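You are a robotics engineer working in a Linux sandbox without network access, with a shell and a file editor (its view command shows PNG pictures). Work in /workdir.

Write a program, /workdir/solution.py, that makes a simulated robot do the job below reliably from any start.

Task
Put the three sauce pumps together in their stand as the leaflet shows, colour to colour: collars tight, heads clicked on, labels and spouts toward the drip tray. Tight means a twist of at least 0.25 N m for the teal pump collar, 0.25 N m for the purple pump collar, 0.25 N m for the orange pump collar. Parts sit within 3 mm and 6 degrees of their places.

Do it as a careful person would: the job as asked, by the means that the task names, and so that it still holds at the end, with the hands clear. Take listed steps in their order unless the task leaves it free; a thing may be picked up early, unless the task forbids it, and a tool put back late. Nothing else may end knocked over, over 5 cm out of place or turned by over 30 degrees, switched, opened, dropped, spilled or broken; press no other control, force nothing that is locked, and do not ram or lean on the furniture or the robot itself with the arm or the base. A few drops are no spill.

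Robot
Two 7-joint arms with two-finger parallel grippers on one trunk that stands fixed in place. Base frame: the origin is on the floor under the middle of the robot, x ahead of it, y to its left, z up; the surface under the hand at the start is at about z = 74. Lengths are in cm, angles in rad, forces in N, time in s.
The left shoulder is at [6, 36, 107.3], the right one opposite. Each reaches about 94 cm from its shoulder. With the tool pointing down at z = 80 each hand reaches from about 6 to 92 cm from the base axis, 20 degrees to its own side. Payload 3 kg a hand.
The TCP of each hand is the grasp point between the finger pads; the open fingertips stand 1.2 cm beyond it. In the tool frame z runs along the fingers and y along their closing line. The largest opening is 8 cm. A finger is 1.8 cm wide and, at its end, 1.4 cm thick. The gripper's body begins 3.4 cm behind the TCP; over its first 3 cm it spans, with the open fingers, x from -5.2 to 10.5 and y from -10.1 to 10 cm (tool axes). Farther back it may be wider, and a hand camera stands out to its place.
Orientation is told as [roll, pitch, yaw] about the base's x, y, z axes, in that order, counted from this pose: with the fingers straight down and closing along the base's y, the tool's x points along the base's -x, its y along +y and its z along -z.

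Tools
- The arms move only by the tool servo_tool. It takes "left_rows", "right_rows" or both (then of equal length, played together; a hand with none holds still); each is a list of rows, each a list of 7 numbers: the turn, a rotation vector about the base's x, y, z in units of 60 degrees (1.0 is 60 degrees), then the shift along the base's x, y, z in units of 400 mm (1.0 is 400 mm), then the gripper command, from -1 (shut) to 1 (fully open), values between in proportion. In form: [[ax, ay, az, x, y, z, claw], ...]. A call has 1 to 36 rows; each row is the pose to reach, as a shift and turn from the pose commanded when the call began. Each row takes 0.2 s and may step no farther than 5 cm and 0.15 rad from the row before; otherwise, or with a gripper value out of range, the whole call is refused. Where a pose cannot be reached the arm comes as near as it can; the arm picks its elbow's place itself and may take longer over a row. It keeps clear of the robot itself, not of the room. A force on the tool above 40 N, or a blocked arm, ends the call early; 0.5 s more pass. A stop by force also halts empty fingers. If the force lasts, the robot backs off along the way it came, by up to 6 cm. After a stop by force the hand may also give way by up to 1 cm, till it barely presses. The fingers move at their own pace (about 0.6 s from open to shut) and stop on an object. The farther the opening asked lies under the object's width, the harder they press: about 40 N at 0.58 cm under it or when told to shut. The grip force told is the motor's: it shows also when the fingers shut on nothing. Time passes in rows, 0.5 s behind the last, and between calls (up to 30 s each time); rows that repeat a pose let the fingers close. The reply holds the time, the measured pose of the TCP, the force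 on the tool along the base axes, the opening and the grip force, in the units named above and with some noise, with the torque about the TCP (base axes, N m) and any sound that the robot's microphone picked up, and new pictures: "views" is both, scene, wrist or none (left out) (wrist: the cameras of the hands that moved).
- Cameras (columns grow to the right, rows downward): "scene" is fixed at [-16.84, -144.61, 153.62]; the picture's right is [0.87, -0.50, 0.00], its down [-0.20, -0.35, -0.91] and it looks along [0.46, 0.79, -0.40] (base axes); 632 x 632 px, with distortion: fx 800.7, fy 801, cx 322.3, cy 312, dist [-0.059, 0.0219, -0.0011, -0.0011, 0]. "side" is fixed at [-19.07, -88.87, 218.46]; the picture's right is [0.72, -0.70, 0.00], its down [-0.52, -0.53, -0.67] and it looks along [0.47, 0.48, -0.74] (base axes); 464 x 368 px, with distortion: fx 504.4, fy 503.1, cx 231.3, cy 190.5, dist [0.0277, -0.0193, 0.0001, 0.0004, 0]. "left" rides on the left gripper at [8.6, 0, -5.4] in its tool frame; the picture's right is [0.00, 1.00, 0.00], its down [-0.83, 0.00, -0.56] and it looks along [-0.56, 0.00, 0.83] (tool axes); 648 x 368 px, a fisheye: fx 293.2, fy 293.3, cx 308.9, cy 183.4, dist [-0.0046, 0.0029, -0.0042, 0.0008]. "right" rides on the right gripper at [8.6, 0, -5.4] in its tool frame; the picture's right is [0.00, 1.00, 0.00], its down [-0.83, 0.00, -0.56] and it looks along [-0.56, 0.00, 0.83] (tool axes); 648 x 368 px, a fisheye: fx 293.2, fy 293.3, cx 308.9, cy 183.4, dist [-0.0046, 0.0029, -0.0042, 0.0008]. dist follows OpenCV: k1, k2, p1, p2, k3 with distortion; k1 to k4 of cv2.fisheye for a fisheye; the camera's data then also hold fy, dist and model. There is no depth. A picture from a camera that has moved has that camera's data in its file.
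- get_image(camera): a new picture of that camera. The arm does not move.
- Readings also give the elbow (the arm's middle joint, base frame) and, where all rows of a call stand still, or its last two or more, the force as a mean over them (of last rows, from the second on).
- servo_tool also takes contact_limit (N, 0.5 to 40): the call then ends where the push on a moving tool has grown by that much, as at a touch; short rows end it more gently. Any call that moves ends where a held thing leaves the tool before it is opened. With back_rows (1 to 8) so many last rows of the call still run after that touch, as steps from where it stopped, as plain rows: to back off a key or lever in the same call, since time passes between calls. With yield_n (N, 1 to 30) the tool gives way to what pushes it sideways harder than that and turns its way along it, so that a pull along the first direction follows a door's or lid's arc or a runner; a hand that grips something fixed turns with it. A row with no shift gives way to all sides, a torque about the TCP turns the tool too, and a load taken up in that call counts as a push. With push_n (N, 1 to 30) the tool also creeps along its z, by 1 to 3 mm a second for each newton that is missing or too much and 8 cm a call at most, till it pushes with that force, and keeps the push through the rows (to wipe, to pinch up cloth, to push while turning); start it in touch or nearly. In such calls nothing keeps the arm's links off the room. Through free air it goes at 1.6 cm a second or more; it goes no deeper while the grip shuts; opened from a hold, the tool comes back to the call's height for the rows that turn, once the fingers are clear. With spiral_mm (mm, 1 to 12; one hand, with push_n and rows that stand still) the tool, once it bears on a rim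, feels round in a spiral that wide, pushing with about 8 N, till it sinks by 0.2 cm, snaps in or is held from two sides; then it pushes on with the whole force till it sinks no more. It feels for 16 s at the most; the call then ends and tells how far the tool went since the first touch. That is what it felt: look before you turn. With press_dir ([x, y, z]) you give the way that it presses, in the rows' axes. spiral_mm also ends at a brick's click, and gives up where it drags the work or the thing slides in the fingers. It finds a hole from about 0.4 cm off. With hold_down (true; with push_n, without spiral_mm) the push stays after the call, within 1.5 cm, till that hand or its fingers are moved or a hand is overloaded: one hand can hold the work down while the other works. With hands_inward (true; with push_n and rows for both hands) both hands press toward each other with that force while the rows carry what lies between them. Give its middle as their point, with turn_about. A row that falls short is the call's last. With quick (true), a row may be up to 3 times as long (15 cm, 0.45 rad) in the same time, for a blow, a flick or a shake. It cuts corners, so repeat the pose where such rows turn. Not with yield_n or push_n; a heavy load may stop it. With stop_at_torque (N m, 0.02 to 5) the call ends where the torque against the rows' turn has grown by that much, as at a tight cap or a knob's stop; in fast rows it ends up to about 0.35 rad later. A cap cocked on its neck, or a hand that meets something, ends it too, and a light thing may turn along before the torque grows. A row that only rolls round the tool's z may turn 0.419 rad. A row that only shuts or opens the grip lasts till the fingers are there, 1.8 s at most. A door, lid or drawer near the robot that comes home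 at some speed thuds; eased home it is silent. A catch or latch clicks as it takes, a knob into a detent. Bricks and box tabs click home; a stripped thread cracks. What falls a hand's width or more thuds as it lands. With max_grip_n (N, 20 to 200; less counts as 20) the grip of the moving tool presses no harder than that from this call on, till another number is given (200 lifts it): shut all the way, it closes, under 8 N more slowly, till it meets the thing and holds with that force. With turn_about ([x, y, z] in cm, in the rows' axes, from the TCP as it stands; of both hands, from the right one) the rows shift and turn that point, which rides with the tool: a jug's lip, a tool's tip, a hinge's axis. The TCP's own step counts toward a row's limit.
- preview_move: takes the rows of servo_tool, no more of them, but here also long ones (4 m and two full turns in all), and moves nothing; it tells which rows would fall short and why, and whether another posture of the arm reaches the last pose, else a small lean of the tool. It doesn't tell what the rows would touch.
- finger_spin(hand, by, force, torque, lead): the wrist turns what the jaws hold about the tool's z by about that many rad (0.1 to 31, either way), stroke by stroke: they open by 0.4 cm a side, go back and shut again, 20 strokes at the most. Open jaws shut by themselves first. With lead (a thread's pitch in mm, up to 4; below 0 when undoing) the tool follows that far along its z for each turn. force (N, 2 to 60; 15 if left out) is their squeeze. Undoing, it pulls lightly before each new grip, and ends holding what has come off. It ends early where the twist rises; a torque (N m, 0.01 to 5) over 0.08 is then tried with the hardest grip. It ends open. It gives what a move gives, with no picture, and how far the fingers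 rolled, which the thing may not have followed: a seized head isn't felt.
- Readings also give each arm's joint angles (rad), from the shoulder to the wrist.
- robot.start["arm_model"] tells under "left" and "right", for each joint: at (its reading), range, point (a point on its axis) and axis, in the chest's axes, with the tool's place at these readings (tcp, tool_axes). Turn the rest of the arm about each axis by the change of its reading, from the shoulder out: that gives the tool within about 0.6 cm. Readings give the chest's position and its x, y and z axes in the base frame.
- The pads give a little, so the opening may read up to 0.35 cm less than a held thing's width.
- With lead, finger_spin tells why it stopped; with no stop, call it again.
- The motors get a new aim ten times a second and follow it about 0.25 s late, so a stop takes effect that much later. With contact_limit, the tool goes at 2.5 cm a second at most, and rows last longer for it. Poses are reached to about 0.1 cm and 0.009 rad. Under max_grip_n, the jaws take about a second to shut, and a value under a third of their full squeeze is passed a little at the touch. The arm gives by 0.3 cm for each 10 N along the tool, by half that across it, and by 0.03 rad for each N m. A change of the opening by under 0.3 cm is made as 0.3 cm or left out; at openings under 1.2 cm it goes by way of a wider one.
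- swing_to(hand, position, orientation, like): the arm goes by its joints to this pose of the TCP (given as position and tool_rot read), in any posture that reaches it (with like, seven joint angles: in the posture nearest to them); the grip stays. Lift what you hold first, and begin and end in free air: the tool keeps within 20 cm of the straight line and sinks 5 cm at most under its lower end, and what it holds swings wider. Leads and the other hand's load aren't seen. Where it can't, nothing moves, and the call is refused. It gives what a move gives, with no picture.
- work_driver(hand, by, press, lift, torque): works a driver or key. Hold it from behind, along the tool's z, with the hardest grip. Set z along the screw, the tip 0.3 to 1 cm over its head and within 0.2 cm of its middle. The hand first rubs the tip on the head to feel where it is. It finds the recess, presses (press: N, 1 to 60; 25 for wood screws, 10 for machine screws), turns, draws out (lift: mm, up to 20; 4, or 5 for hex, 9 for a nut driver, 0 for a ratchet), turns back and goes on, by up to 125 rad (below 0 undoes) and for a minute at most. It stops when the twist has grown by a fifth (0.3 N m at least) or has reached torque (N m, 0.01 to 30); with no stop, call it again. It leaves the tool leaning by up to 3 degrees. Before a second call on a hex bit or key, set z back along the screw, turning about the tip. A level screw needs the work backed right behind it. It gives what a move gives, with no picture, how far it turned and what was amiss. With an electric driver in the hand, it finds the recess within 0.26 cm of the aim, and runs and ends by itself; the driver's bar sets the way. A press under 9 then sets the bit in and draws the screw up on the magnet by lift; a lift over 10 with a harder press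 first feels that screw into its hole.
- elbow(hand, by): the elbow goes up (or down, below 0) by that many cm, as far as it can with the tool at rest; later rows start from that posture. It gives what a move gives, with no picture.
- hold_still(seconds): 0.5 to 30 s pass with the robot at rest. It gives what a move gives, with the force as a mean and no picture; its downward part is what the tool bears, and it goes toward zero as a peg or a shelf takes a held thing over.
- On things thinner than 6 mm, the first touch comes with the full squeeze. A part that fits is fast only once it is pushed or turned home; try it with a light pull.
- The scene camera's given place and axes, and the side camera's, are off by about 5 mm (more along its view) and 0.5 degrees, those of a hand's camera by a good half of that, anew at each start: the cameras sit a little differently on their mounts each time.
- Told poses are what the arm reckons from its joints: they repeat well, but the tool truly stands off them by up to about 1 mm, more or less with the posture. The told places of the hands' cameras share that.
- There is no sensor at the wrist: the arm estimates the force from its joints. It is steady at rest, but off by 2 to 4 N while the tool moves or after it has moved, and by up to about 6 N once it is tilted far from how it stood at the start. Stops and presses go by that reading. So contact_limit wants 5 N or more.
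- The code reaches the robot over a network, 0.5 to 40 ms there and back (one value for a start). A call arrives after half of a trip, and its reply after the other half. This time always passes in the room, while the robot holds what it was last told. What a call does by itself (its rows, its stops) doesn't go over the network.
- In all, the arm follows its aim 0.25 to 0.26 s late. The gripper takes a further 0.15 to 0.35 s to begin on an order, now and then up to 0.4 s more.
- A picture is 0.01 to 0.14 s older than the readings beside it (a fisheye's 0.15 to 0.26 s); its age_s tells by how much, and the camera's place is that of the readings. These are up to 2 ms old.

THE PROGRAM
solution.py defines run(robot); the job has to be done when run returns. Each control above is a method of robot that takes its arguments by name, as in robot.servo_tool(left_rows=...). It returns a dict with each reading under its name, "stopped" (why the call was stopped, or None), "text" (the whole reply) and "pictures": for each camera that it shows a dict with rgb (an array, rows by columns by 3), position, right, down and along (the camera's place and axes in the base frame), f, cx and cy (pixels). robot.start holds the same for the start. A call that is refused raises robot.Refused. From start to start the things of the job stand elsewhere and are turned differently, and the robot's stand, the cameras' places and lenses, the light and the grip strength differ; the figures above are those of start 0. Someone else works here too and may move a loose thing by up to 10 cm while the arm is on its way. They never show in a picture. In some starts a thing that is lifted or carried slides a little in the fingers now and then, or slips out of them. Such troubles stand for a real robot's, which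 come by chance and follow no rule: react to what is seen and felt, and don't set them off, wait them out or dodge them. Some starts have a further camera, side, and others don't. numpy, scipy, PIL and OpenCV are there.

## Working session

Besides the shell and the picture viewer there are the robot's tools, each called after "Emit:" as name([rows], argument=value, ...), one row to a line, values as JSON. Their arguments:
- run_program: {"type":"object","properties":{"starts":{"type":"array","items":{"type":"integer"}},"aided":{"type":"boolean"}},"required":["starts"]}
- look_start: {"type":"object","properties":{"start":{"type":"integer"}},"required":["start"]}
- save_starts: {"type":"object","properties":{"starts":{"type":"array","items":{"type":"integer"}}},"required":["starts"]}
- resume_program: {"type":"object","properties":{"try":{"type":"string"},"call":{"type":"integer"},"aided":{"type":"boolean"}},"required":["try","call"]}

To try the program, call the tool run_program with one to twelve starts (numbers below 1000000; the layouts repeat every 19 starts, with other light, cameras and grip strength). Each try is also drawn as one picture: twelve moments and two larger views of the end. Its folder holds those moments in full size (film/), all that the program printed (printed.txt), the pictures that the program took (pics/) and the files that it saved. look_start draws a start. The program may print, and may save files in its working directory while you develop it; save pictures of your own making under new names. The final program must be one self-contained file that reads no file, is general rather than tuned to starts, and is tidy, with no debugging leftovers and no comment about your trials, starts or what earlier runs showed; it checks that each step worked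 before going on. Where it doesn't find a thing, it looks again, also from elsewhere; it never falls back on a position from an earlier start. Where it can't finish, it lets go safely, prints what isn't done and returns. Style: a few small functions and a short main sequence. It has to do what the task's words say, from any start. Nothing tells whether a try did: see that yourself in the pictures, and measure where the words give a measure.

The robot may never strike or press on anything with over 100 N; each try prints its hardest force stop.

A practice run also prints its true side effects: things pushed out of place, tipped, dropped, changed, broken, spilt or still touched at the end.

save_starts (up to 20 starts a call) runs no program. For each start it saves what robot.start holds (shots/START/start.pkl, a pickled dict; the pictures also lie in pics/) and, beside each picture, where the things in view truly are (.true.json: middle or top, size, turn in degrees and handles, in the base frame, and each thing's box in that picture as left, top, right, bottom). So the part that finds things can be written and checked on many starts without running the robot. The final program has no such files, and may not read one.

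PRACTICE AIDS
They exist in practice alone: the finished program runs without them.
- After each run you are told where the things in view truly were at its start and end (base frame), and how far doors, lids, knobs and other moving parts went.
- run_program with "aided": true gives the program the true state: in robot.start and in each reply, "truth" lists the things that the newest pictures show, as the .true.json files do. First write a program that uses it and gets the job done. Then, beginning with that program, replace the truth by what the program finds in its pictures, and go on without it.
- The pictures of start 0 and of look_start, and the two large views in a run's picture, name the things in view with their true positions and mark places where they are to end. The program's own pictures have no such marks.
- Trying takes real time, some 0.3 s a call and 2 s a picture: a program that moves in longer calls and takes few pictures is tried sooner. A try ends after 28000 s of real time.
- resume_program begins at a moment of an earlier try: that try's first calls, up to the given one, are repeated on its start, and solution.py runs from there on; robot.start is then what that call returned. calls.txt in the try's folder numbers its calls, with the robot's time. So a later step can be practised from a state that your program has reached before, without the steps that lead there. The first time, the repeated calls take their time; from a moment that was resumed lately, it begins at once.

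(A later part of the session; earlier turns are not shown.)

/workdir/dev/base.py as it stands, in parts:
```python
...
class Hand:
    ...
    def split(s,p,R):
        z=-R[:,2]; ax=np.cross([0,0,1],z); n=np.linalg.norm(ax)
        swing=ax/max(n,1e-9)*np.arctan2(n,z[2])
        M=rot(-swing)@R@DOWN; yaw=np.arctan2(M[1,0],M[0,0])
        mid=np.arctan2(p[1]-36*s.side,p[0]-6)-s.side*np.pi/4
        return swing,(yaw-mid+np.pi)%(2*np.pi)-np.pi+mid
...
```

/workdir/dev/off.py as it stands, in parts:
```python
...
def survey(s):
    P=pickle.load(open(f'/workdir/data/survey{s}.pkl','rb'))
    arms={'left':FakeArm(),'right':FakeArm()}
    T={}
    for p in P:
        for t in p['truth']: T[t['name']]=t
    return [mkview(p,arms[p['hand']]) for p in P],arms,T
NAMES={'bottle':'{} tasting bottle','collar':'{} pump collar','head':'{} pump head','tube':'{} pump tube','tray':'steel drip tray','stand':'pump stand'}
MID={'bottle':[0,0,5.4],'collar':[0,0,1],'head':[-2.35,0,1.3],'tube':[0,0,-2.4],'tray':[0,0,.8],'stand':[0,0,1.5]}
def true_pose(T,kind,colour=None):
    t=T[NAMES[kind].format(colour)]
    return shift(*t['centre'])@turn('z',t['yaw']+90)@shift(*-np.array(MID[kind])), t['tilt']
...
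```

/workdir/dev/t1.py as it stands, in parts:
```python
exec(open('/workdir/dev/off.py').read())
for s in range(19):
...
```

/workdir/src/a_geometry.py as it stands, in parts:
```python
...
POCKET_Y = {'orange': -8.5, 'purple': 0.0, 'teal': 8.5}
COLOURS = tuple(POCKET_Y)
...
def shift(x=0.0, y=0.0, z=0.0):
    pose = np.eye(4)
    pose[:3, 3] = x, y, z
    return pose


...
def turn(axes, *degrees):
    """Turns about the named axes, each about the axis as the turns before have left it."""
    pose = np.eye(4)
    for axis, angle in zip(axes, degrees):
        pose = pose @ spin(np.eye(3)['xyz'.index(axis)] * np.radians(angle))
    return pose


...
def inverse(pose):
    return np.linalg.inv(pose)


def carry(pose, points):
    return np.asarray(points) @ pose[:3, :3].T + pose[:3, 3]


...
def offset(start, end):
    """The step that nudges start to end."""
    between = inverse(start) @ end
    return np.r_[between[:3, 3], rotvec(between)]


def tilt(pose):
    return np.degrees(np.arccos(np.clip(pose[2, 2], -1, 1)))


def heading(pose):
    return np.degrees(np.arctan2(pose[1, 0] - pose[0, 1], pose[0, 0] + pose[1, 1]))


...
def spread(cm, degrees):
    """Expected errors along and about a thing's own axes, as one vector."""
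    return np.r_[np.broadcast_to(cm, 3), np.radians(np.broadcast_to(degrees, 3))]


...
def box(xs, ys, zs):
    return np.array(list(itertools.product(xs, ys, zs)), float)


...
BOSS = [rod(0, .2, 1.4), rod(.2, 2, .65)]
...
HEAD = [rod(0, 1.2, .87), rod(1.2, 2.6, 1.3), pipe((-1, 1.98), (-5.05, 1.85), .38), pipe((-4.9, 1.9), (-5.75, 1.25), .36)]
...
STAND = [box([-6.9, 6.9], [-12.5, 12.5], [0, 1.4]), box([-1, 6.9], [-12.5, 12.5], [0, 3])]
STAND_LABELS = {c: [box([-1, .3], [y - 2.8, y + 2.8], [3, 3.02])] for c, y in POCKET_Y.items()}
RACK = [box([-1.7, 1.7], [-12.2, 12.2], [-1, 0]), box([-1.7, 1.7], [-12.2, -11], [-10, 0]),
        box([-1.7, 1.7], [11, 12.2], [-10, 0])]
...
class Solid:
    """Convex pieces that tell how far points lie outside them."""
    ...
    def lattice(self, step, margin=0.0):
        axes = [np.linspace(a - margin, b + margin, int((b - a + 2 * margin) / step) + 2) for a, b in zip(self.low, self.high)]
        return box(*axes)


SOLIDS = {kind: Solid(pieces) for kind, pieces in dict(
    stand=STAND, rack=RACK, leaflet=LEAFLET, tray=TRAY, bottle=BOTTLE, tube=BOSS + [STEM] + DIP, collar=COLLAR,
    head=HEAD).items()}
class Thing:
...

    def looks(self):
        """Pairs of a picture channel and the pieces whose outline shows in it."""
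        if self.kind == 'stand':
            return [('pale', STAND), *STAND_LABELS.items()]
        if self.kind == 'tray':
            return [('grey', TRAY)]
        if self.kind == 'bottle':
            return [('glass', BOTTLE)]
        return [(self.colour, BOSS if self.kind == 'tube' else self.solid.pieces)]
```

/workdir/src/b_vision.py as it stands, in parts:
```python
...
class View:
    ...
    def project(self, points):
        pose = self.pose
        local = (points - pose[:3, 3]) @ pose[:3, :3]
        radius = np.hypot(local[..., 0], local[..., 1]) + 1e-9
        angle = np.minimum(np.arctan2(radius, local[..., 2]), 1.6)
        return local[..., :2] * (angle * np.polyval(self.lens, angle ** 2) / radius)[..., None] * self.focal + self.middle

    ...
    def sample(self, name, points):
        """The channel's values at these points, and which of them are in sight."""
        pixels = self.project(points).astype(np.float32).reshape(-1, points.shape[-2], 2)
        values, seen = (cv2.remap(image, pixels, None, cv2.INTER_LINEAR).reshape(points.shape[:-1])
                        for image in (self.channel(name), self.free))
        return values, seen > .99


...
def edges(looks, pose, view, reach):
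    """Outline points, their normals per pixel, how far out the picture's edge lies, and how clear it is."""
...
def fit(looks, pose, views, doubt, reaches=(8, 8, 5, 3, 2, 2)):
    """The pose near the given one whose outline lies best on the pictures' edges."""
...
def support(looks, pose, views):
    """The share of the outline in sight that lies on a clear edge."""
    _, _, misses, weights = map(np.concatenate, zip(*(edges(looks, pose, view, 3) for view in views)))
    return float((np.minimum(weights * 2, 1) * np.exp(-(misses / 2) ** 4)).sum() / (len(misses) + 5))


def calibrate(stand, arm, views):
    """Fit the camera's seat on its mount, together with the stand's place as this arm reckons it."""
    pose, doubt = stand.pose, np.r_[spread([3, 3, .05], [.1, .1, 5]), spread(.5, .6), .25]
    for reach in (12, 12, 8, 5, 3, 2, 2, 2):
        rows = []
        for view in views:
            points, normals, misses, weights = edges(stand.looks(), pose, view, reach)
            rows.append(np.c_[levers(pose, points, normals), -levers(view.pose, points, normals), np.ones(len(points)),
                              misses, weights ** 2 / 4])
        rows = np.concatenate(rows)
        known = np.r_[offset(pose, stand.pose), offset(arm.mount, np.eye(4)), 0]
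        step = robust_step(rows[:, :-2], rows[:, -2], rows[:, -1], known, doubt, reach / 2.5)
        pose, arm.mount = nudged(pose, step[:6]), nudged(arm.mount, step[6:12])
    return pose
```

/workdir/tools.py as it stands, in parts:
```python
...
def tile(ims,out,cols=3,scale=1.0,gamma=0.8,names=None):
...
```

View /workdir/tmp/a.png

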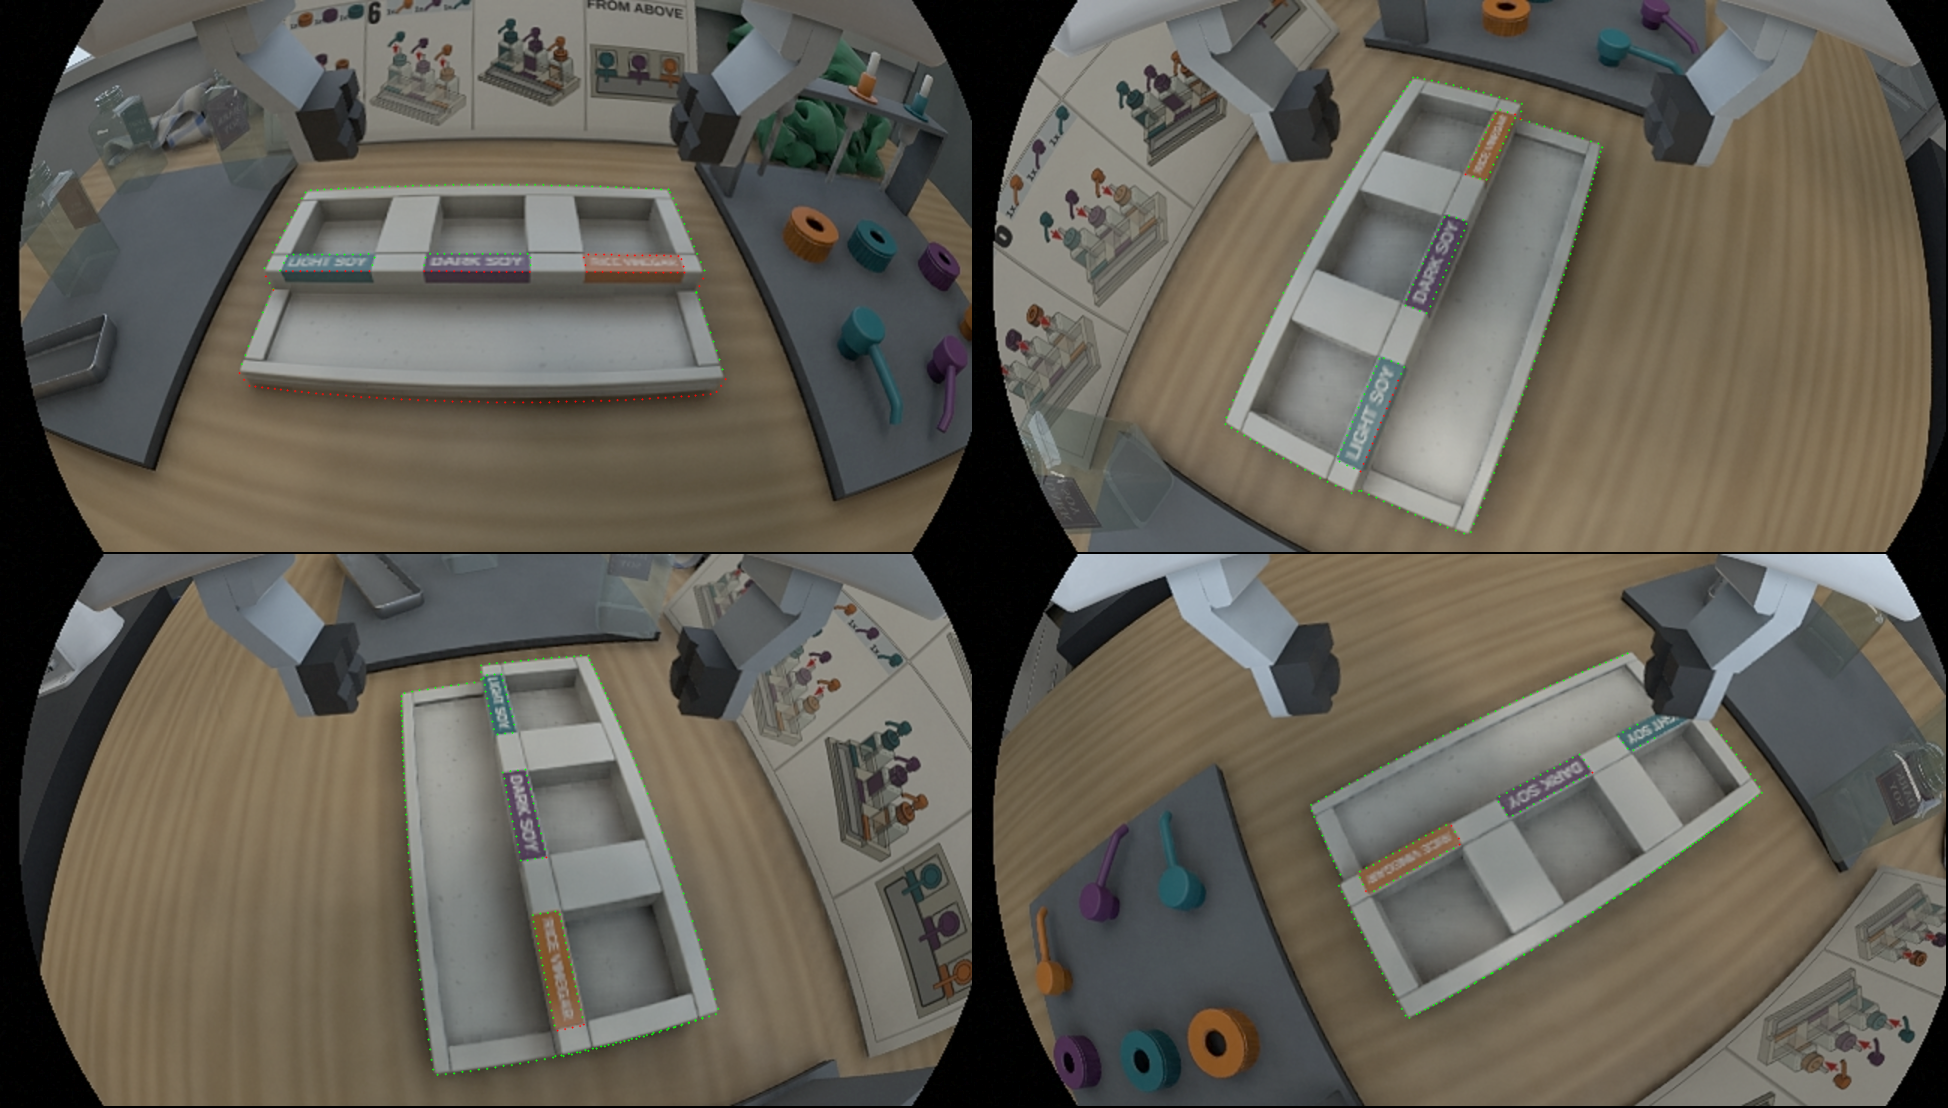

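```bash
cd /workdir && cat > dev/t2.py <<'E'
exec(open('/workdir/dev/off.py').read())
def quad(xs,ys,z): return [box(xs,ys,[z])]
M={'top':quad([-1,6.9],[-12.5,12.5],3),'bay':quad([-6.9,-1],[-12.5,12.5],1.4),'bayin':quad([-6.1,-1],[-11.2,11.2],1.4)}
for c,y in POCKET_Y.items(): M['p'+c]=quad([.4,5.8],[y-2.7,y+2.7],3)
class St(Thing):
    def looks(s): return [('grey',m) for m in M.values()]
rows={}
for s in range(19):
    V,arms,T=survey(s); S,_=true_pose(T,'stand')
    st=Thing('stand',pose=S); st2=St('stand',pose=S)
    out=[]
    for name,vs in (('right',V[4:8]),('left',V[8:12])):
        p=calibrate(st,arms[name],vs)
        pv=[]
        for v in vs:
            q=fit(st2.looks(),p,[v],spread(.3,.5),(3,2,2,2)); pv.append(np.degrees(offset(p,q)[5]))
            for k,m in list(M.items())+list(STAND_LABELS.items()):
                P,N,d,w=edges([(k if k in COLOURS else 'grey',m)],q,v,3)
                L=carry(inverse(q),P); lo,hi=m[0].min(0),m[0].max(0); n=N@q[:3,:3]
                for side,sel,ax in (('x-',abs(L[:,0]-lo[0])<.01,0),('x+',abs(L[:,0]-hi[0])<.01,0),('y-',abs(L[:,1]-lo[1])<.01,1),('y+',abs(L[:,1]-hi[1])<.01,1)):
                    rows.setdefault((k,side),[]).append(np.c_[n[sel,ax],n[sel,2],d[sel],w[sel]])
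        out.append(np.array(pv))
    print(s,*out)
for k,r in rows.items():
    r=np.concatenate(r); x=np.zeros(2)
    for _ in range(8):
        w=r[:,3]**2/(1+((r[:,2]-r[:,:2]@x)/.5)**2); A=r[:,:2].T*w; x=np.linalg.solve(A@r[:,:2]+np.eye(2),A@r[:,2])
    print(k,len(r),'shift,dz',x,'mad',np.median(abs(r[:,2]-r[:,:2]@x)).round(2),'w',r[:,3].mean().round(2))
E
python dev/t2.py
```

```text
0 [0.1  0.02 0.01 0.08] [-0.13 -0.12 -0.    0.01]
1 [0.09 0.06 0.06 0.08] [-0.04 -0.04 -0.01  0.02]
2 [ 0.06  0.04 -0.04  0.05] [-0.06 -0.04 -0.03 -0.  ]
3 [0.13 0.06 0.02 0.09] [-0.01 -0.05  0.01  0.02]
4 [0.03 0.07 0.03 0.1 ] [-0.01 -0.1   0.02  0.02]
5 [0.05 0.07 0.04 0.09] [-0.04 -0.07 -0.03 -0.05]
6 [0.08 0.01 0.   0.09] [-0.1  -0.07 -0.02  0.01]
7 [ 0.02 -0.01  0.04  0.15] [-0.07 -0.09 -0.01 -0.02]
8 [ 0.04  0.04 -0.04  0.06] [-0.09 -0.07 -0.02  0.02]
9 [ 0.1   0.04 -0.01  0.09] [-0.05 -0.09  0.01  0.02]
10 [0.06 0.06 0.01 0.13] [-0.04 -0.11  0.    0.02]
11 [-0.    0.05  0.01  0.09] [-0.02 -0.08 -0.01 -0.  ]
12 [ 0.08  0.03 -0.06  0.09] [-0.05 -0.09 -0.    0.02]
13 [ 0.02 -0.01  0.01  0.11] [-0.05 -0.1  -0.01  0.03]
14 [ 0.39  0.02 -0.05  0.02] [-0.07 -0.09 -0.    0.03]
15 [ 0.08  0.05 -0.01  0.06] [-0.09 -0.09 -0.    0.05]
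16 [-0.02  0.05 -0.05  0.02] [-0.13 -0.06 -0.    0.05]
17 [ 0.18  0.09 -0.    0.09] [ 0.08 -0.1  -0.03  0.06]
18 [0.1  0.02 0.05 0.16] [-0.08 -0.09  0.    0.02]
('top', 'x-') 7662 shift,dz [ 0.03 -0.07] mad 0.37 w 0.61
('top', 'x+') 7476 shift,dz [ 0.01 -0.  ] mad 0.11 w 0.74
('top', 'y-') 2274 shift,dz [0.01 0.01] mad 0.13 w 0.85
('top', 'y+') 2247 shift,dz [-0.02  0.  ] mad 0.13 w 0.75
('bay', 'x-') 7787 shift,dz [0.01 0.02] mad 0.08 w 0.92
('bay', 'x+') 7428 shift,dz [-0.08  0.16] mad 1.43 w 0.34
('bay', 'y-') 1653 shift,dz [0.01 0.05] mad 0.12 w 0.78
('bay', 'y+') 1636 shift,dz [-0.02  0.06] mad 0.12 w 0.7
('bayin', 'x-') 7094 shift,dz [-0.02  0.03] mad 0.3 w 0.28
('bayin', 'x+') 6830 shift,dz [-0.1   0.36] mad 1.13 w 0.34
('bayin', 'y-') 1452 shift,dz [-0.05  0.02] mad 0.19 w 0.57
('bayin', 'y+') 1441 shift,dz [ 0.1  -0.03] mad 0.15 w 0.67
('porange', 'x-') 1676 shift,dz [ 0.06 -0.08] mad 0.52 w 0.35
('porange', 'x+') 1661 shift,dz [ 0. -0.] mad 0.14 w 0.87
('porange', 'y-') 1604 shift,dz [ 0.01 -0.04] mad 0.23 w 0.67
('porange', 'y+') 1717 shift,dz [-0.01 -0.01] mad 0.22 w 0.64
('ppurple', 'x-') 1874 shift,dz [-0.13  0.04] mad 0.24 w 0.54
('ppurple', 'x+') 1772 shift,dz [-0. -0.] mad 0.14 w 0.89
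('ppurple', 'y-') 1730 shift,dz [ 0.01 -0.04] mad 0.2 w 0.66
('ppurple', 'y+') 1718 shift,dz [-0.01 -0.04] mad 0.16 w 0.77
('pteal', 'x-') 1630 shift,dz [-0.13  0.05] mad 0.27 w 0.44
('pteal', 'x+') 1640 shift,dz [ 0.01 -0.01] mad 0.14 w 0.83
('pteal', 'y-') 1708 shift,dz [ 0.01 -0.02] mad 0.19 w 0.57
('pteal', 'y+') 1578 shift,dz [ 0.01 -0.06] mad 0.2 w 0.76
('orange', 'x-') 1742 shift,dz [-0.01 -0.06] mad 0.37 w 0.62
('orange', 'x+') 1753 shift,dz [-0.09  0.07] mad 0.21 w 0.62
('orange', 'y-') 367 shift,dz [ 0.11 -0.06] mad 0.39 w 0.55
('orange', 'y+') 447 shift,dz [-0.12  0.05] mad 0.31 w 0.58
('purple', 'x-') 1982 shift,dz [-0.04 -0.02] mad 0.35 w 0.66
('purple', 'x+') 1944 shift,dz [-0.03  0.06] mad 0.15 w 0.72
('purple', 'y-') 419 shift,dz [0.07 0.02] mad 0.13 w 0.85
('purple', 'y+') 456 shift,dz [-0.07  0.03] mad 0.17 w 0.79
('teal', 'x-') 1697 shift,dz [-0.03 -0.02] mad 0.42 w 0.51
('teal', 'x+') 1709 shift,dz [-0.03  0.06] mad 0.17 w 0.56
('teal', 'y-') 435 shift,dz [0.07 0.05] mad 0.12 w 0.76
('teal', 'y+') 381 shift,dz [-0.07  0.02] mad 0.2 w 0.45
```

```bash
cd /workdir && python - <<'E'
import re
s=open('src/a_geometry.py').read()
s=s.replace("""STAND_LABELS = {c: [box([-1, .3], [y - 2.8, y + 2.8], [3, 3.02])] for c, y in POCKET_Y.items()}
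""","""STAND_TOP = [box([-6.9, -1], [-12.5, 12.5], [1.43]), box([-1], [-12.5, 12.5], [1.43, 3]), box([-1, 6.9], [-12.5, 12.5], [3])]
POCKETS = [box([.35, 5.8], [y - 2.7, y + 2.7], [3]) for y in POCKET_Y.values()]
STAND_LABELS = {c: [box([-1.02, .27], [y - 2.73, y + 2.73], [2.2, 3.02])] for c, y in POCKET_Y.items()}
""")
s=s.replace('''    def looks(self):
        """Pairs of a picture channel and the pieces whose outline shows in it."""
        if self.kind == 'stand':
            return [('pale', STAND), *STAND_LABELS.items()]
''','''    def looks(self, rough=False):
        """Pairs of a picture channel and the pieces whose outline shows in it."""
        if self.kind == 'stand':
            return [('pale', STAND_TOP), *STAND_LABELS.items()] if rough else [('grey', STAND_TOP), ('grey', POCKETS)]
''')
open('src/a_geometry.py','w').write(s)
s=open('src/b_vision.py').read()
s=s.replace("edges(stand.looks(), pose, view, reach)","edges(stand.looks(rough=reach > 3), pose, view, reach)")
open('src/b_vision.py','w').write(s)
E
cat > src/c_search.py <<'E'

# ---------------------------------------------------------------- searching

class Volume:
    """How much each cell of a box of space looks like one stuff, over all the pictures that show it."""

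    def __init__(self, views, name, low, high, step):
        self.low, self.step = np.asarray(low, float), step
        axes = [np.arange(a, b, step) for a, b in zip(low, high)]
        self.points = np.stack(np.meshgrid(*axes, indexing='ij'), -1)
        total, count = 0.0, 0.0
        for view in views:
            values, seen = view.sample(name, self.points.reshape(len(axes[0]), -1, 3))
            total, count = total + values * seen, count + seen
        self.cells = (total / (np.maximum(count, min(2, len(views))) + .3)).reshape(self.points.shape[:3])

    def erase(self, thing, margin):
        near = np.linalg.norm(self.points - thing.pose[:3, 3], axis=-1) < 16
        near[near] = thing.solid.distance(carry(inverse(thing.pose), self.points[near])) < margin
        self.cells[near] = 0

    def match(self, probes, weights, turns, size, count):
        """For the likeliest places of the probes' middle: the best score, and the pose that has it."""
        blurred = ndimage.gaussian_filter(self.cells, size / self.step, mode='nearest')
        places = np.array(np.unravel_index(np.argsort(-blurred, axis=None)[:count], blurred.shape)).T
        middle = probes[weights > 0].mean(0)
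        pad = int(np.linalg.norm(probes - middle, axis=1).max() / self.step) + 2
        cells = np.pad(self.cells, pad)
        strides = np.array(cells.strides) // cells.itemsize
        origins = (places + pad) @ strides
        scores = np.array([cells.ravel()[origins[:, None] + np.rint(carry(t, probes - middle) / self.step).astype(int) @ strides]
                           @ weights for t in turns])
        best = np.argsort(-scores, axis=None)[:3000]
        return [shift(*self.low + places[p] * self.step) @ turns[t] @ shift(*-middle)
                for t, p in zip(*np.unravel_index(best, scores.shape))]


def probes_of(solid, step, skin):
    """Points inside a shape, which count for it, and points in a shell around it, which count against it."""
    points = solid.lattice(step, 2 * skin)
    distance = solid.distance(points)
    inside, around = points[distance < 0], points[(distance > skin) & (distance < 2 * skin)]
    inside, around = (p[np.random.default_rng(0).permutation(len(p))[:120]] for p in (inside, around))
    return np.r_[inside, around], np.r_[np.full(len(inside), 1 / len(inside)), np.full(len(around), -.7 / len(around))]


def turns(headings, tilts, rolls):
    """Upright in so many headings, then tipped over each way by each tilt and rolled about its own axis."""
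    return ([turn('z', a) for a in headings] +
            [turn('zyz', a, t, r) for t in tilts for a in range(0, 360, 15 if t > 45 else 45) for r in rolls])


SEARCH = {  # cell size, probes, turns, blur and number of the places tried
    'tray': (.5, (np.r_[box([-2.3, 2.3], np.arange(-10, 10.1, 1), [1.4]), box(np.arange(-2, 2.1, .5), [-11, 11], [1.4])],
                  np.full(60, 1 / 60)), [turn('zx', a, t) for a in range(0, 180, 4) for t in (-5, 0, 5)], 2.5, 6000),
    'bottle': (.7, probes_of(SOLIDS['bottle'], .7, .7), turns(range(0, 90, 15), (30, 65, 90), (0, 45)), 2, 1200),
    'collar': (.4, probes_of(SOLIDS['collar'], .35, .5), turns([0], (30, 60, 90), [0]), .8, 500),
    'head': (.35, probes_of(Solid(HEAD[1:] + [piece + [0, 0, 0] for piece in HEAD[:1]]), .25, .5),
             turns(range(0, 360, 8), (90, 170), (90, 270)), 1.0, 900),
    'tube': (.35, probes_of(Solid(BOSS), .2, .4), turns([0], (45, 90), [0]), .5, 400)}


def distinct(poses, solid, count):
    """The first few poses that differ from one another in the space they fill."""
    chosen, marks = [], solid.corners[::7]
    for pose in poses:
        if all(solid.distance(carry(inverse(other) @ pose, marks)).max() > 1.2 for other in chosen):
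            chosen.append(pose)
            if len(chosen) == count:
                break
    return chosen


def search(thing, views, low, high, others, count=4):
    """Fitted poses at which the thing may lie in that box of space, with their support, best first."""
    step, (probes, weights), orientations, size, places = SEARCH[thing.kind]
    looks = thing.looks()
    volume = Volume(views, 'lines' if thing.kind == 'tray' else looks[0][0], low, high, step)
    for other in others:
        volume.erase(other, .6)
    poses = distinct(volume.match(probes, weights, orientations, size, places), thing.solid, count)
    poses = [fit(looks, pose, views, spread(1, 20)) for pose in poses]
    return sorted(((support(looks, pose, views), pose) for pose in poses), key=lambda found: -found[0])

E
cat > dev/t3.py <<'E'
exec(open('/workdir/dev/off.py').read())
kinds=sys.argv[1].split(','); starts=eval(sys.argv[2]) if len(sys.argv)>2 else range(19)
for s in starts:
    V,arms,T=survey(s); S,_=true_pose(T,'stand')
    st=Thing('stand',pose=S)
    e=[offset(S,calibrate(st,arms[n],vs)) for n,vs in (('right',V[4:8]),('left',V[8:12]))]
    o=S[:3,3]; t=time.time(); out=[]
    for kind in kinds:
        if kind in('tray','bottle'): vs=V[12:17]; lo,hi=o+[-28,5,0],o+[20,54,13.5 if kind=='bottle' else 4.5]
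        else: vs=V[0:5]; lo,hi=o+[-20,-50,0],o+[16,-10,6 if kind!='tube' else 15]
        others=[st]
        for c in (COLOURS if kind!='tray' else [None]):
            th=Thing(kind,c); r=search(th,vs,lo,hi,others)
            sc,p=r[0]
            if kind=='bottle':
                th.pose=p; others.append(th)
                c=min(COLOURS,key=lambda c:np.linalg.norm(carry(p,MID[kind])-T[NAMES[kind].format(c)]['centre']))
            tp,tl=true_pose(T,kind,c)
            d=carry(p,MID[kind])-carry(tp,MID[kind]); per={'bottle':90,'tray':180,'head':360}.get(kind)
            dy=((heading(p)-heading(tp)+per/2)%per-per/2) if per else 0
            out.append(f"{kind[0]}{(c or ' ')[0]} {sc:.2f}/{r[1][0] if len(r)>1 else 0:.2f} {d} y{dy:.1f} t{tilt(p):.0f}/{tl}"+(' !!!' if np.linalg.norm(d)>.35 or abs(tilt(p)-tl)>5 else ''))
    print(s,' | '.join(out),round(time.time()-t,1))
E
python dev/t3.py collar
```

```text
0 co 0.92/0.92 [-0.05 -0.02  0.04] y0.0 t4/0 | cp 0.95/0.76 [-0.03 -0.03  0.08] y0.0 t1/0 | ct 0.96/0.95 [-0.04 -0.02  0.1 ] y0.0 t3/0 0.6
1 co 0.90/0.74 [-0.03  0.08  0.06] y0.0 t32/31 | cp 0.93/0.93 [ 0.03 -0.01  0.06] y0.0 t2/0 | ct 0.91/0.91 [0.05 0.02 0.07] y0.0 t5/0 0.5
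2 co 0.88/0.70 [-0.18  0.18  0.24] y0.0 t27/28 !!! | cp 0.95/0.95 [-0.04  0.16  0.07] y0.0 t1/0 | ct 0.95/0.95 [-0.04  0.19  0.08] y0.0 t0/0 0.5
3 co 0.93/0.92 [-0.01 -0.04  0.08] y0.0 t35/38 | cp 0.93/0.93 [ 0.01 -0.04  0.12] y0.0 t25/25 | ct 0.82/0.69 [0.05 0.06 0.15] y0.0 t11/0 !!! 0.5
4 co 0.95/0.94 [0.03 0.09 0.03] y0.0 t33/35 | cp 0.95/0.95 [0.07 0.08 0.11] y0.0 t0/0 | ct 0.95/0.74 [0.03 0.09 0.12] y0.0 t3/0 0.5
5 co 0.85/0.82 [-0.1   0.01  0.23] y0.0 t3/0 | cp 0.95/0.94 [-0.13 -0.01  0.13] y0.0 t1/0 | ct 0.92/0.92 [-0.1  -0.03  0.16] y0.0 t3/0 0.5
6 co 0.93/0.93 [-0.12  0.13  0.04] y0.0 t38/39 | cp 0.95/0.73 [-0.02  0.09  0.09] y0.0 t3/0 | ct 0.95/0.94 [-0.03  0.08  0.13] y0.0 t1/0 0.5
7 co 0.90/0.89 [-0.04  0.07  0.06] y0.0 t4/0 | cp 0.90/0.73 [-0.03  0.08  0.  ] y0.0 t5/0 | ct 0.92/0.81 [-0.03  0.09  0.08] y0.0 t5/0 0.5
8 co 0.93/0.93 [-0.04  0.09  0.06] y0.0 t30/33 | cp 0.95/0.95 [-0.07 -0.03  0.07] y0.0 t2/0 | ct 0.94/0.94 [-0.06 -0.02  0.1 ] y0.0 t1/0 0.5
9 co 0.92/0.78 [ 0.01 -0.09  0.03] y0.0 t7/0 !!! | cp 0.91/0.90 [ 0.01 -0.1   0.07] y0.0 t1/0 | ct 0.94/0.93 [-0.01 -0.12  0.11] y0.0 t2/0 0.5
10 co 0.86/0.85 [-0.03  0.04  0.06] y0.0 t25/27 | cp 0.90/0.89 [0.   0.   0.08] y0.0 t3/0 | ct 0.87/0.86 [ 0.01 -0.01  0.08] y0.0 t11/0 !!! 0.5
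11 co 0.76/0.68 [-0.06 -0.01  0.16] y0.0 t12/0 !!! | cp 0.84/0.78 [-0.11  0.01  0.14] y0.0 t10/0 !!! | ct 0.87/0.84 [-0.09 -0.01  0.14] y0.0 t9/0 !!! 0.5
12 co 0.93/0.93 [-0.1   0.03  0.08] y0.0 t25/27 | cp 0.93/0.66 [-0.03 -0.03  0.1 ] y0.0 t34/34 | ct 0.95/0.95 [-0.04 -0.01  0.1 ] y0.0 t1/0 0.5
13 co 0.92/0.92 [0.08 0.1  0.07] y0.0 t26/27 | cp 0.94/0.78 [0.07 0.02 0.12] y0.0 t4/0 | ct 0.91/0.82 [0.05 0.04 0.15] y0.0 t4/0 0.5
14 co 0.91/0.52 [0.04 0.11 0.15] y0.0 t3/0 | cp 0.91/0.91 [0.08 0.01 0.06] y0.0 t7/0 !!! | ct 0.93/0.93 [0.07 0.02 0.1 ] y0.0 t2/0 0.5
15 co 0.91/0.74 [ 0.06 -0.04  0.16] y0.0 t5/0 | cp 0.95/0.94 [ 0.06 -0.1   0.12] y0.0 t3/0 | ct 0.94/0.93 [ 0.08 -0.1   0.11] y0.0 t1/0 0.5
16 co 0.89/0.89 [-0.11 -0.    0.21] y0.0 t3/0 | cp 0.92/0.92 [ 0.09 -0.03  0.07] y0.0 t27/26 | ct 0.90/0.88 [ 0.02 -0.04  0.17] y0.0 t7/0 !!! 0.6
17 co 0.78/0.77 [-0.01  0.1   0.14] y0.0 t62/0 !!! | cp 0.95/0.95 [0.05 0.01 0.12] y0.0 t0/0 | ct 0.95/0.94 [0.05 0.04 0.14] y0.0 t2/0 0.6
18 co 0.91/0.90 [-0.01  0.18  0.13] y0.0 t3/0 | cp 0.95/0.95 [0.07 0.15 0.03] y0.0 t1/0 | ct 0.95/0.95 [0.03 0.16 0.07] y0.0 t1/0 0.6
```

```bash
cd /workdir && python dev/t3.py head; python dev/t3.py tube "range(0,19,3)"; python dev/t3.py bottle;  python dev/t3.py tray
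```

```text
0 ho 0.94/0.80 [-0.13 -0.04 -0.02] y-0.1 t0/0 | hp 0.95/0.79 [-0.1  -0.05  0.01] y0.2 t1/0 | ht 0.97/0.78 [-0.01 -0.01 -0.01] y0.1 t2/0 0.9
1 ho 0.92/0.79 [0.02 0.03 0.01] y-0.1 t2/0 | hp 0.95/0.62 [0.07 0.06 0.02] y-0.0 t2/0 | ht 0.94/0.78 [0.06 0.11 0.03] y-0.1 t2/0 1.0
2 ho 0.92/0.79 [-0.08  0.1   0.  ] y-0.2 t0/0 | hp 0.78/0.67 [-0.11  0.14  1.22] y28.4 t178/0 !!! | ht 0.93/0.77 [-0.04  0.11  0.05] y0.4 t1/0 1.0
3 ho 0.91/0.79 [-0.04 -0.03  0.02] y0.1 t2/0 | hp 0.95/0.81 [ 0.09 -0.05  0.09] y0.2 t2/0 | ht 0.93/0.78 [ 0.05 -0.08  0.12] y-0.1 t5/0 0.9
4 ho 0.91/0.76 [0.09 0.04 0.04] y-0.1 t1/0 | hp 0.95/0.59 [0.11 0.06 0.06] y-0.2 t2/0 | ht 0.94/0.78 [0.09 0.02 0.02] y-0.2 t2/0 0.9
5 ho 0.72/0.62 [-0.14 -0.05  1.23] y-20.1 t177/0 !!! | hp 0.95/0.77 [-0.07 -0.05  0.09] y0.4 t0/0 | ht 0.93/0.76 [-0.06 -0.02  0.09] y-0.1 t1/0 0.8
6 ho 0.93/0.77 [-0.09  0.06 -0.  ] y0.0 t0/0 | hp 0.95/0.80 [0.02 0.07 0.04] y0.1 t1/0 | ht 0.83/0.68 [-0.07 -0.01  0.16] y-89.7 t94/92 0.9
7 ho 0.91/0.81 [-0.12  0.07 -0.13] y-0.1 t1/0 | hp 0.96/0.80 [-0.06  0.02 -0.05] y-0.5 t0/0 | ht 0.95/0.78 [ 0.    0.09 -0.06] y-0.1 t3/0 1.0
8 ho 0.93/0.80 [-0.05 -0.01 -0.04] y-0.1 t1/0 | hp 0.97/0.79 [-0.03  0.01 -0.01] y-0.3 t0/0 | ht 0.94/0.56 [-0.11 -0.06 -0.01] y0.6 t2/0 1.0
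9 ho 0.94/0.78 [ 0.02 -0.15 -0.05] y0.1 t1/0 | hp 0.96/0.78 [ 0.01 -0.14 -0.01] y0.2 t0/0 | ht 0.88/0.76 [-0.04 -0.07  0.  ] y-0.1 t2/0 1.0
10 ho 0.89/0.80 [-0.11 -0.07  0.  ] y0.1 t3/0 | hp 0.93/0.63 [-0.01 -0.05 -0.01] y-0.2 t1/0 | ht 0.87/0.71 [-0.03 -0.02  0.02] y0.3 t1/0 1.0
11 ho 0.85/0.77 [-0.18  0.01  0.02] y0.1 t3/0 | hp 0.89/0.74 [-0.03  0.03  0.04] y-0.3 t0/0 | ht 0.86/0.57 [-0.05  0.06  0.06] y0.0 t5/0 !!! 1.0
12 ho 0.93/0.79 [-0.05 -0.04 -0.01] y-0.2 t1/0 | hp 0.96/0.80 [-0.02 -0.03  0.05] y0.6 t1/0 | ht 0.96/0.78 [-0.03 -0.02  0.05] y0.0 t1/0 0.9
13 ho 0.91/0.76 [ 0.07  0.03 -0.01] y0.1 t0/0 | hp 0.95/0.80 [ 0.12  0.04 -0.  ] y-0.1 t1/0 | ht 0.94/0.78 [ 0.12  0.04 -0.04] y-0.0 t2/0 1.0
14 ho 0.94/0.77 [-0.03 -0.01  0.01] y-0.3 t3/0 | hp 0.94/0.81 [ 0.08 -0.01  0.06] y-0.5 t2/0 | ht 0.95/0.72 [0.09 0.04 0.05] y0.1 t2/0 0.9
15 ho 0.94/0.79 [ 0.04 -0.09  0.04] y-0.6 t1/0 | hp 0.96/0.80 [ 0.12 -0.12  0.05] y0.1 t0/0 | ht 0.94/0.76 [ 0.01 -0.12  0.  ] y-0.5 t3/0 0.9
16 ho 0.89/0.75 [-0.04 -0.14  0.08] y0.2 t0/0 | hp 0.92/0.77 [-0.01 -0.12  0.05] y0.4 t1/0 | ht 0.93/0.74 [-0.05 -0.14  0.04] y-0.3 t1/0 1.0
17 ho 0.91/0.76 [0.07 0.01 0.04] y-0.1 t1/0 | hp 0.96/0.77 [0.09 0.01 0.04] y-0.1 t1/0 | ht 0.68/0.68 [0.04 0.53 0.25] y-1.0 t62/0 !!! 1.0
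18 ho 0.94/0.80 [ 0.07  0.11 -0.11] y0.0 t1/0 | hp 0.96/0.80 [ 0.07  0.14 -0.04] y-0.0 t1/0 | ht 0.96/0.78 [0.03 0.16 0.01] y0.1 t2/0 1.0
0 to 0.77/0.39 [-16.54  -7.88  -8.16] y0.0 t2/0 !!! | tp 0.35/0.33 [-19.05 -11.06  -6.87] y0.0 t75/0 !!! | tt 0.85/0.60 [-0.05 -0.01  0.11] y0.0 t1/0 1.1
3 to 0.71/0.41 [-16.47  -7.91  -8.09] y0.0 t2/0 !!! | tp 0.44/0.34 [-15.34  -6.03  -5.09] y0.0 t94/0 !!! | tt 0.55/0.49 [ 2.73 -1.27  2.8 ] y0.0 t84/0 !!! 1.0
6 to 0.69/0.49 [-13.87  -8.24  -8.15] y0.0 t8/0 !!! | tp 0.43/0.34 [-14.93 -10.3   -6.67] y0.0 t74/0 !!! | tt 0.53/0.52 [-17.89  26.19  -8.2 ] y0.0 t77/0 !!! 1.0
9 to 0.69/0.36 [-16.42  -8.15  -8.22] y0.0 t4/0 !!! | tp 0.63/0.33 [-16.76  -8.47  -8.  ] y0.0 t12/0 !!! | tt 0.63/0.46 [-17.9   19.46  -9.65] y0.0 t35/0 !!! 1.0
12 to 0.76/0.43 [-16.58  -7.9   -8.14] y0.0 t1/0 !!! | tp 0.67/0.34 [-19.49 -10.23  -7.92] y0.0 t8/0 !!! | tt 0.61/0.57 [ 2.71 -1.21  2.72] y0.0 t84/0 !!! 1.0
15 to 0.40/0.34 [-18.24 -12.56  -5.39] y0.0 t90/0 !!! | tp 0.38/0.35 [-15.02  -8.51  -4.78] y0.0 t98/0 !!! | tt 0.83/0.47 [ 0.15 -0.13  0.15] y0.0 t2/0 1.1
18 to 0.73/0.37 [-16.43  -7.74  -8.22] y0.0 t2/0 !!! | tp 0.36/0.34 [-13.86  -5.56  -4.37] y0.0 t103/0 !!! | tt 0.40/0.40 [-15.62  12.77  -5.49] y0.0 t97/0 !!! 1.1
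0 bt 0.72/0.72 [-0.13 -0.1   0.1 ] y0.8 t1/0 | bo 0.72/0.72 [-0.14 -0.09  0.08] y0.7 t0/0 | bp 0.66/0.65 [-0.05 -0.02  0.11] y1.1 t0/0 0.7
1 bp 0.65/0.65 [-0.1  -0.06  0.07] y-0.1 t2/0 | bt 0.64/0.62 [ 0.06 -0.05 -0.12] y1.5 t1/0 | bo 0.59/0.58 [ 0.07 -0.15  0.11] y-1.4 t1/0 0.7
2 bo 0.59/0.59 [-0.09  0.04  0.13] y-1.0 t1/0 | bt 0.25/0.24 [0.14 0.48 1.86] y22.7 t32/0 !!! | bp 0.68/0.68 [-0.09  0.11  0.13] y-0.7 t1/0 0.7
3 bt 0.67/0.67 [0.09 0.03 0.13] y-0.8 t3/0 | bp 0.58/0.57 [0.15 0.1  0.14] y1.5 t1/0 | bo 0.48/0.26 [ 0.86 -1.64 -0.08] y-0.8 t88/90 !!! 0.7
4 bt 0.78/0.77 [ 0.   -0.01  0.06] y-1.0 t2/0 | bp 0.67/0.67 [-0.02 -0.09  0.2 ] y1.5 t1/0 | bo 0.59/0.58 [ 0.   -0.02  0.14] y0.7 t0/0 0.7
5 bt 0.75/0.75 [-0.06 -0.07  0.16] y0.2 t0/0 | bp 0.71/0.70 [-0.06  0.07  0.11] y-0.5 t1/0 | bo 0.62/0.62 [-0.06 -0.07  0.07] y0.1 t1/0 0.8
6 bo 0.34/0.32 [ 0.52 -0.59 -0.14] y-4.7 t80/90 !!! | bt 0.72/0.39 [-0.03 -0.01  0.08] y2.3 t0/0 | bp 0.70/0.70 [0.02 0.04 0.1 ] y1.2 t0/0 0.7
7 bp 0.33/0.27 [ 0.29 -1.49  1.26] y-12.0 t71/90 !!! | bt 0.31/0.31 [-1.29 -1.77  0.63] y-41.4 t78/62 !!! | bo 0.60/0.33 [-0.14  0.09  0.04] y-0.4 t1/0 0.7
8 bt 0.71/0.62 [-0.06  0.09  0.08] y-0.1 t1/0 | bo 0.71/0.65 [ 0.   -0.05  0.11] y-1.5 t1/0 | bp 0.65/0.65 [-0.07  0.02  0.06] y1.6 t1/0 0.7
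9 bt 0.71/0.70 [-0.1  -0.05  0.14] y-0.3 t1/0 | bp 0.60/0.30 [-0.05 -0.05  0.13] y-1.3 t1/0 | bo 0.30/0.29 [ 0.48 -0.15 -1.32] y4.7 t27/0 !!! 0.7
10 bt 0.64/0.64 [-0.04 -0.1  -0.01] y-0.6 t1/0 | bp 0.65/0.32 [-0.12 -0.05  0.11] y0.1 t0/0 | bo 0.67/0.33 [-0.   -0.06  0.17] y0.4 t0/0 0.7
11 bt 0.84/0.83 [-0.1  -0.03  0.15] y-0.0 t1/0 | bo 0.66/0.35 [-0.06 -0.    0.09] y0.3 t0/0 | bp 0.70/0.70 [-0.12  0.    0.27] y1.6 t1/0 0.7
12 bp 0.58/0.58 [-0.11 -0.11 -0.07] y1.9 t1/0 | bt 0.61/0.61 [-0.04 -0.06  0.08] y1.4 t1/0 | bo 0.62/0.60 [-0.11  0.06  0.05] y0.4 t1/0 0.7
13 bt 0.64/0.55 [0.03 0.14 0.13] y0.8 t1/0 | bp 0.60/0.59 [0.09 0.04 0.15] y-2.0 t0/0 | bo 0.57/0.37 [0.03 0.11 0.  ] y5.2 t1/0 0.7
14 bt 0.78/0.78 [-0.   -0.14  0.11] y2.4 t1/0 | bp 0.71/0.69 [-0.   -0.13  0.16] y1.2 t2/0 | bo 0.69/0.69 [-0.05 -0.18  0.15] y-0.1 t1/0 0.7
15 bp 0.64/0.40 [-0.04 -0.01  0.29] y-2.9 t1/0 | bt 0.40/0.37 [0.6  0.21 0.83] y-28.9 t4/0 !!! | bo 0.39/0.32 [-0.12 -0.27 -1.23] y2.0 t3/0 !!! 0.7
16 bt 0.76/0.74 [-0.09 -0.08  0.11] y0.4 t0/0 | bp 0.74/0.73 [-0.09 -0.07  0.02] y1.2 t1/0 | bo 0.66/0.65 [ 0.02 -0.11  0.08] y-1.3 t1/0 0.7
17 bt 0.66/0.66 [ 0.15 -0.05 -0.06] y-0.1 t1/0 | bo 0.56/0.55 [0.21 0.04 0.07] y1.0 t2/0 | bp 0.29/0.20 [ 0.73 -0.36  2.14] y-38.8 t4/0 !!! 0.7
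18 bt 0.67/0.34 [-0.02 -0.14  0.16] y0.1 t1/0 | bp 0.70/0.67 [-0.04 -0.09  0.12] y1.0 t1/0 | bo 0.58/0.33 [ 0.03 -0.25  0.13] y0.1 t1/0 0.7
0 t  0.69/0.66 [-0.25  0.44  0.23] y-2.2 t34/0 !!! 0.4
1 t  0.57/0.56 [-0.29  0.43 -0.65] y-0.2 t23/0 !!! 0.4
2 t  0.54/0.53 [-0.18  0.19 -1.4 ] y0.2 t11/9 !!! 0.4
3 t  0.71/0.71 [-0.33  0.59 -0.56] y-0.4 t16/0 !!! 0.4
4 t  0.66/0.66 [-0.09 -0.27  0.55] y0.8 t27/15 !!! 0.4
5 t  0.64/0.63 [0.08 0.46 0.15] y0.0 t33/0 !!! 0.4
6 t  0.77/0.76 [-0.06 -0.77  0.21] y0.1 t33/0 !!! 0.3
7 t  0.55/0.55 [-0.42  0.03 -1.34] y0.1 t15/6 !!! 0.3
8 t  0.80/0.80 [ 0.08 -0.07  0.27] y0.1 t34/0 !!! 0.4
9 t  0.72/0.71 [-0.18 -0.55  0.26] y0.6 t34/0 !!! 0.4
10 t  0.68/0.66 [-0.12  0.26  0.8 ] y-0.2 t18/0 !!! 0.4
11 t  0.84/0.84 [0.03 0.17 0.26] y0.2 t33/0 !!! 0.4
12 t  0.65/0.65 [-0.49  0.01 -0.93] y-0.1 t10/0 !!! 0.3
13 t  0.79/0.79 [-0.01 -0.19  0.15] y0.5 t34/0 !!! 0.3
14 t  0.67/0.56 [-0.14 -0.61 -1.14] y-0.0 t36/0 !!! 0.3
15 t  0.77/0.77 [-0.02  0.33  0.32] y-0.7 t33/0 !!! 0.3
16 t  0.78/0.73 [ 0.1  -0.12  0.21] y0.4 t34/0 !!! 0.3
17 t  0.71/0.58 [ 0.12 -0.    0.78] y-0.2 t21/0 !!! 0.3
18 t  0.73/0.73 [0.09 0.24 0.74] y-0.1 t17/0 !!! 0.3
```

```bash
cd /workdir && cat > dev/t4.py <<'E'
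exec(open('/workdir/dev/off.py').read())
ims=[]
for s in (0,8,12,17):
    V,arms,T=survey(s); S,_=true_pose(T,'stand')
    st=Thing('stand',pose=S); calibrate(st,arms['left'],V[8:12])
    p,_=true_pose(T,'tray')
    for v in V[12:17]:
        a,b=np.meshgrid(np.arange(-5,5,.04),np.arange(-13,13,.04))
        uv=v.project(carry(p,np.stack([a,b,a*0+1.6],-1))).astype(np.float32)
        im=cv2.remap(v.rgb,uv,None,cv2.INTER_CUBIC)
        for q in TRAY_RIM: cv2.circle(im,(int((q[0]+5)/.04),int((q[1]+13)/.04)),1,(255,0,0),-1)
        ims.append(im)
tile(ims,'tmp/a.png',10,.76)
E
python dev/t4.py
```

```text
(no output)
```

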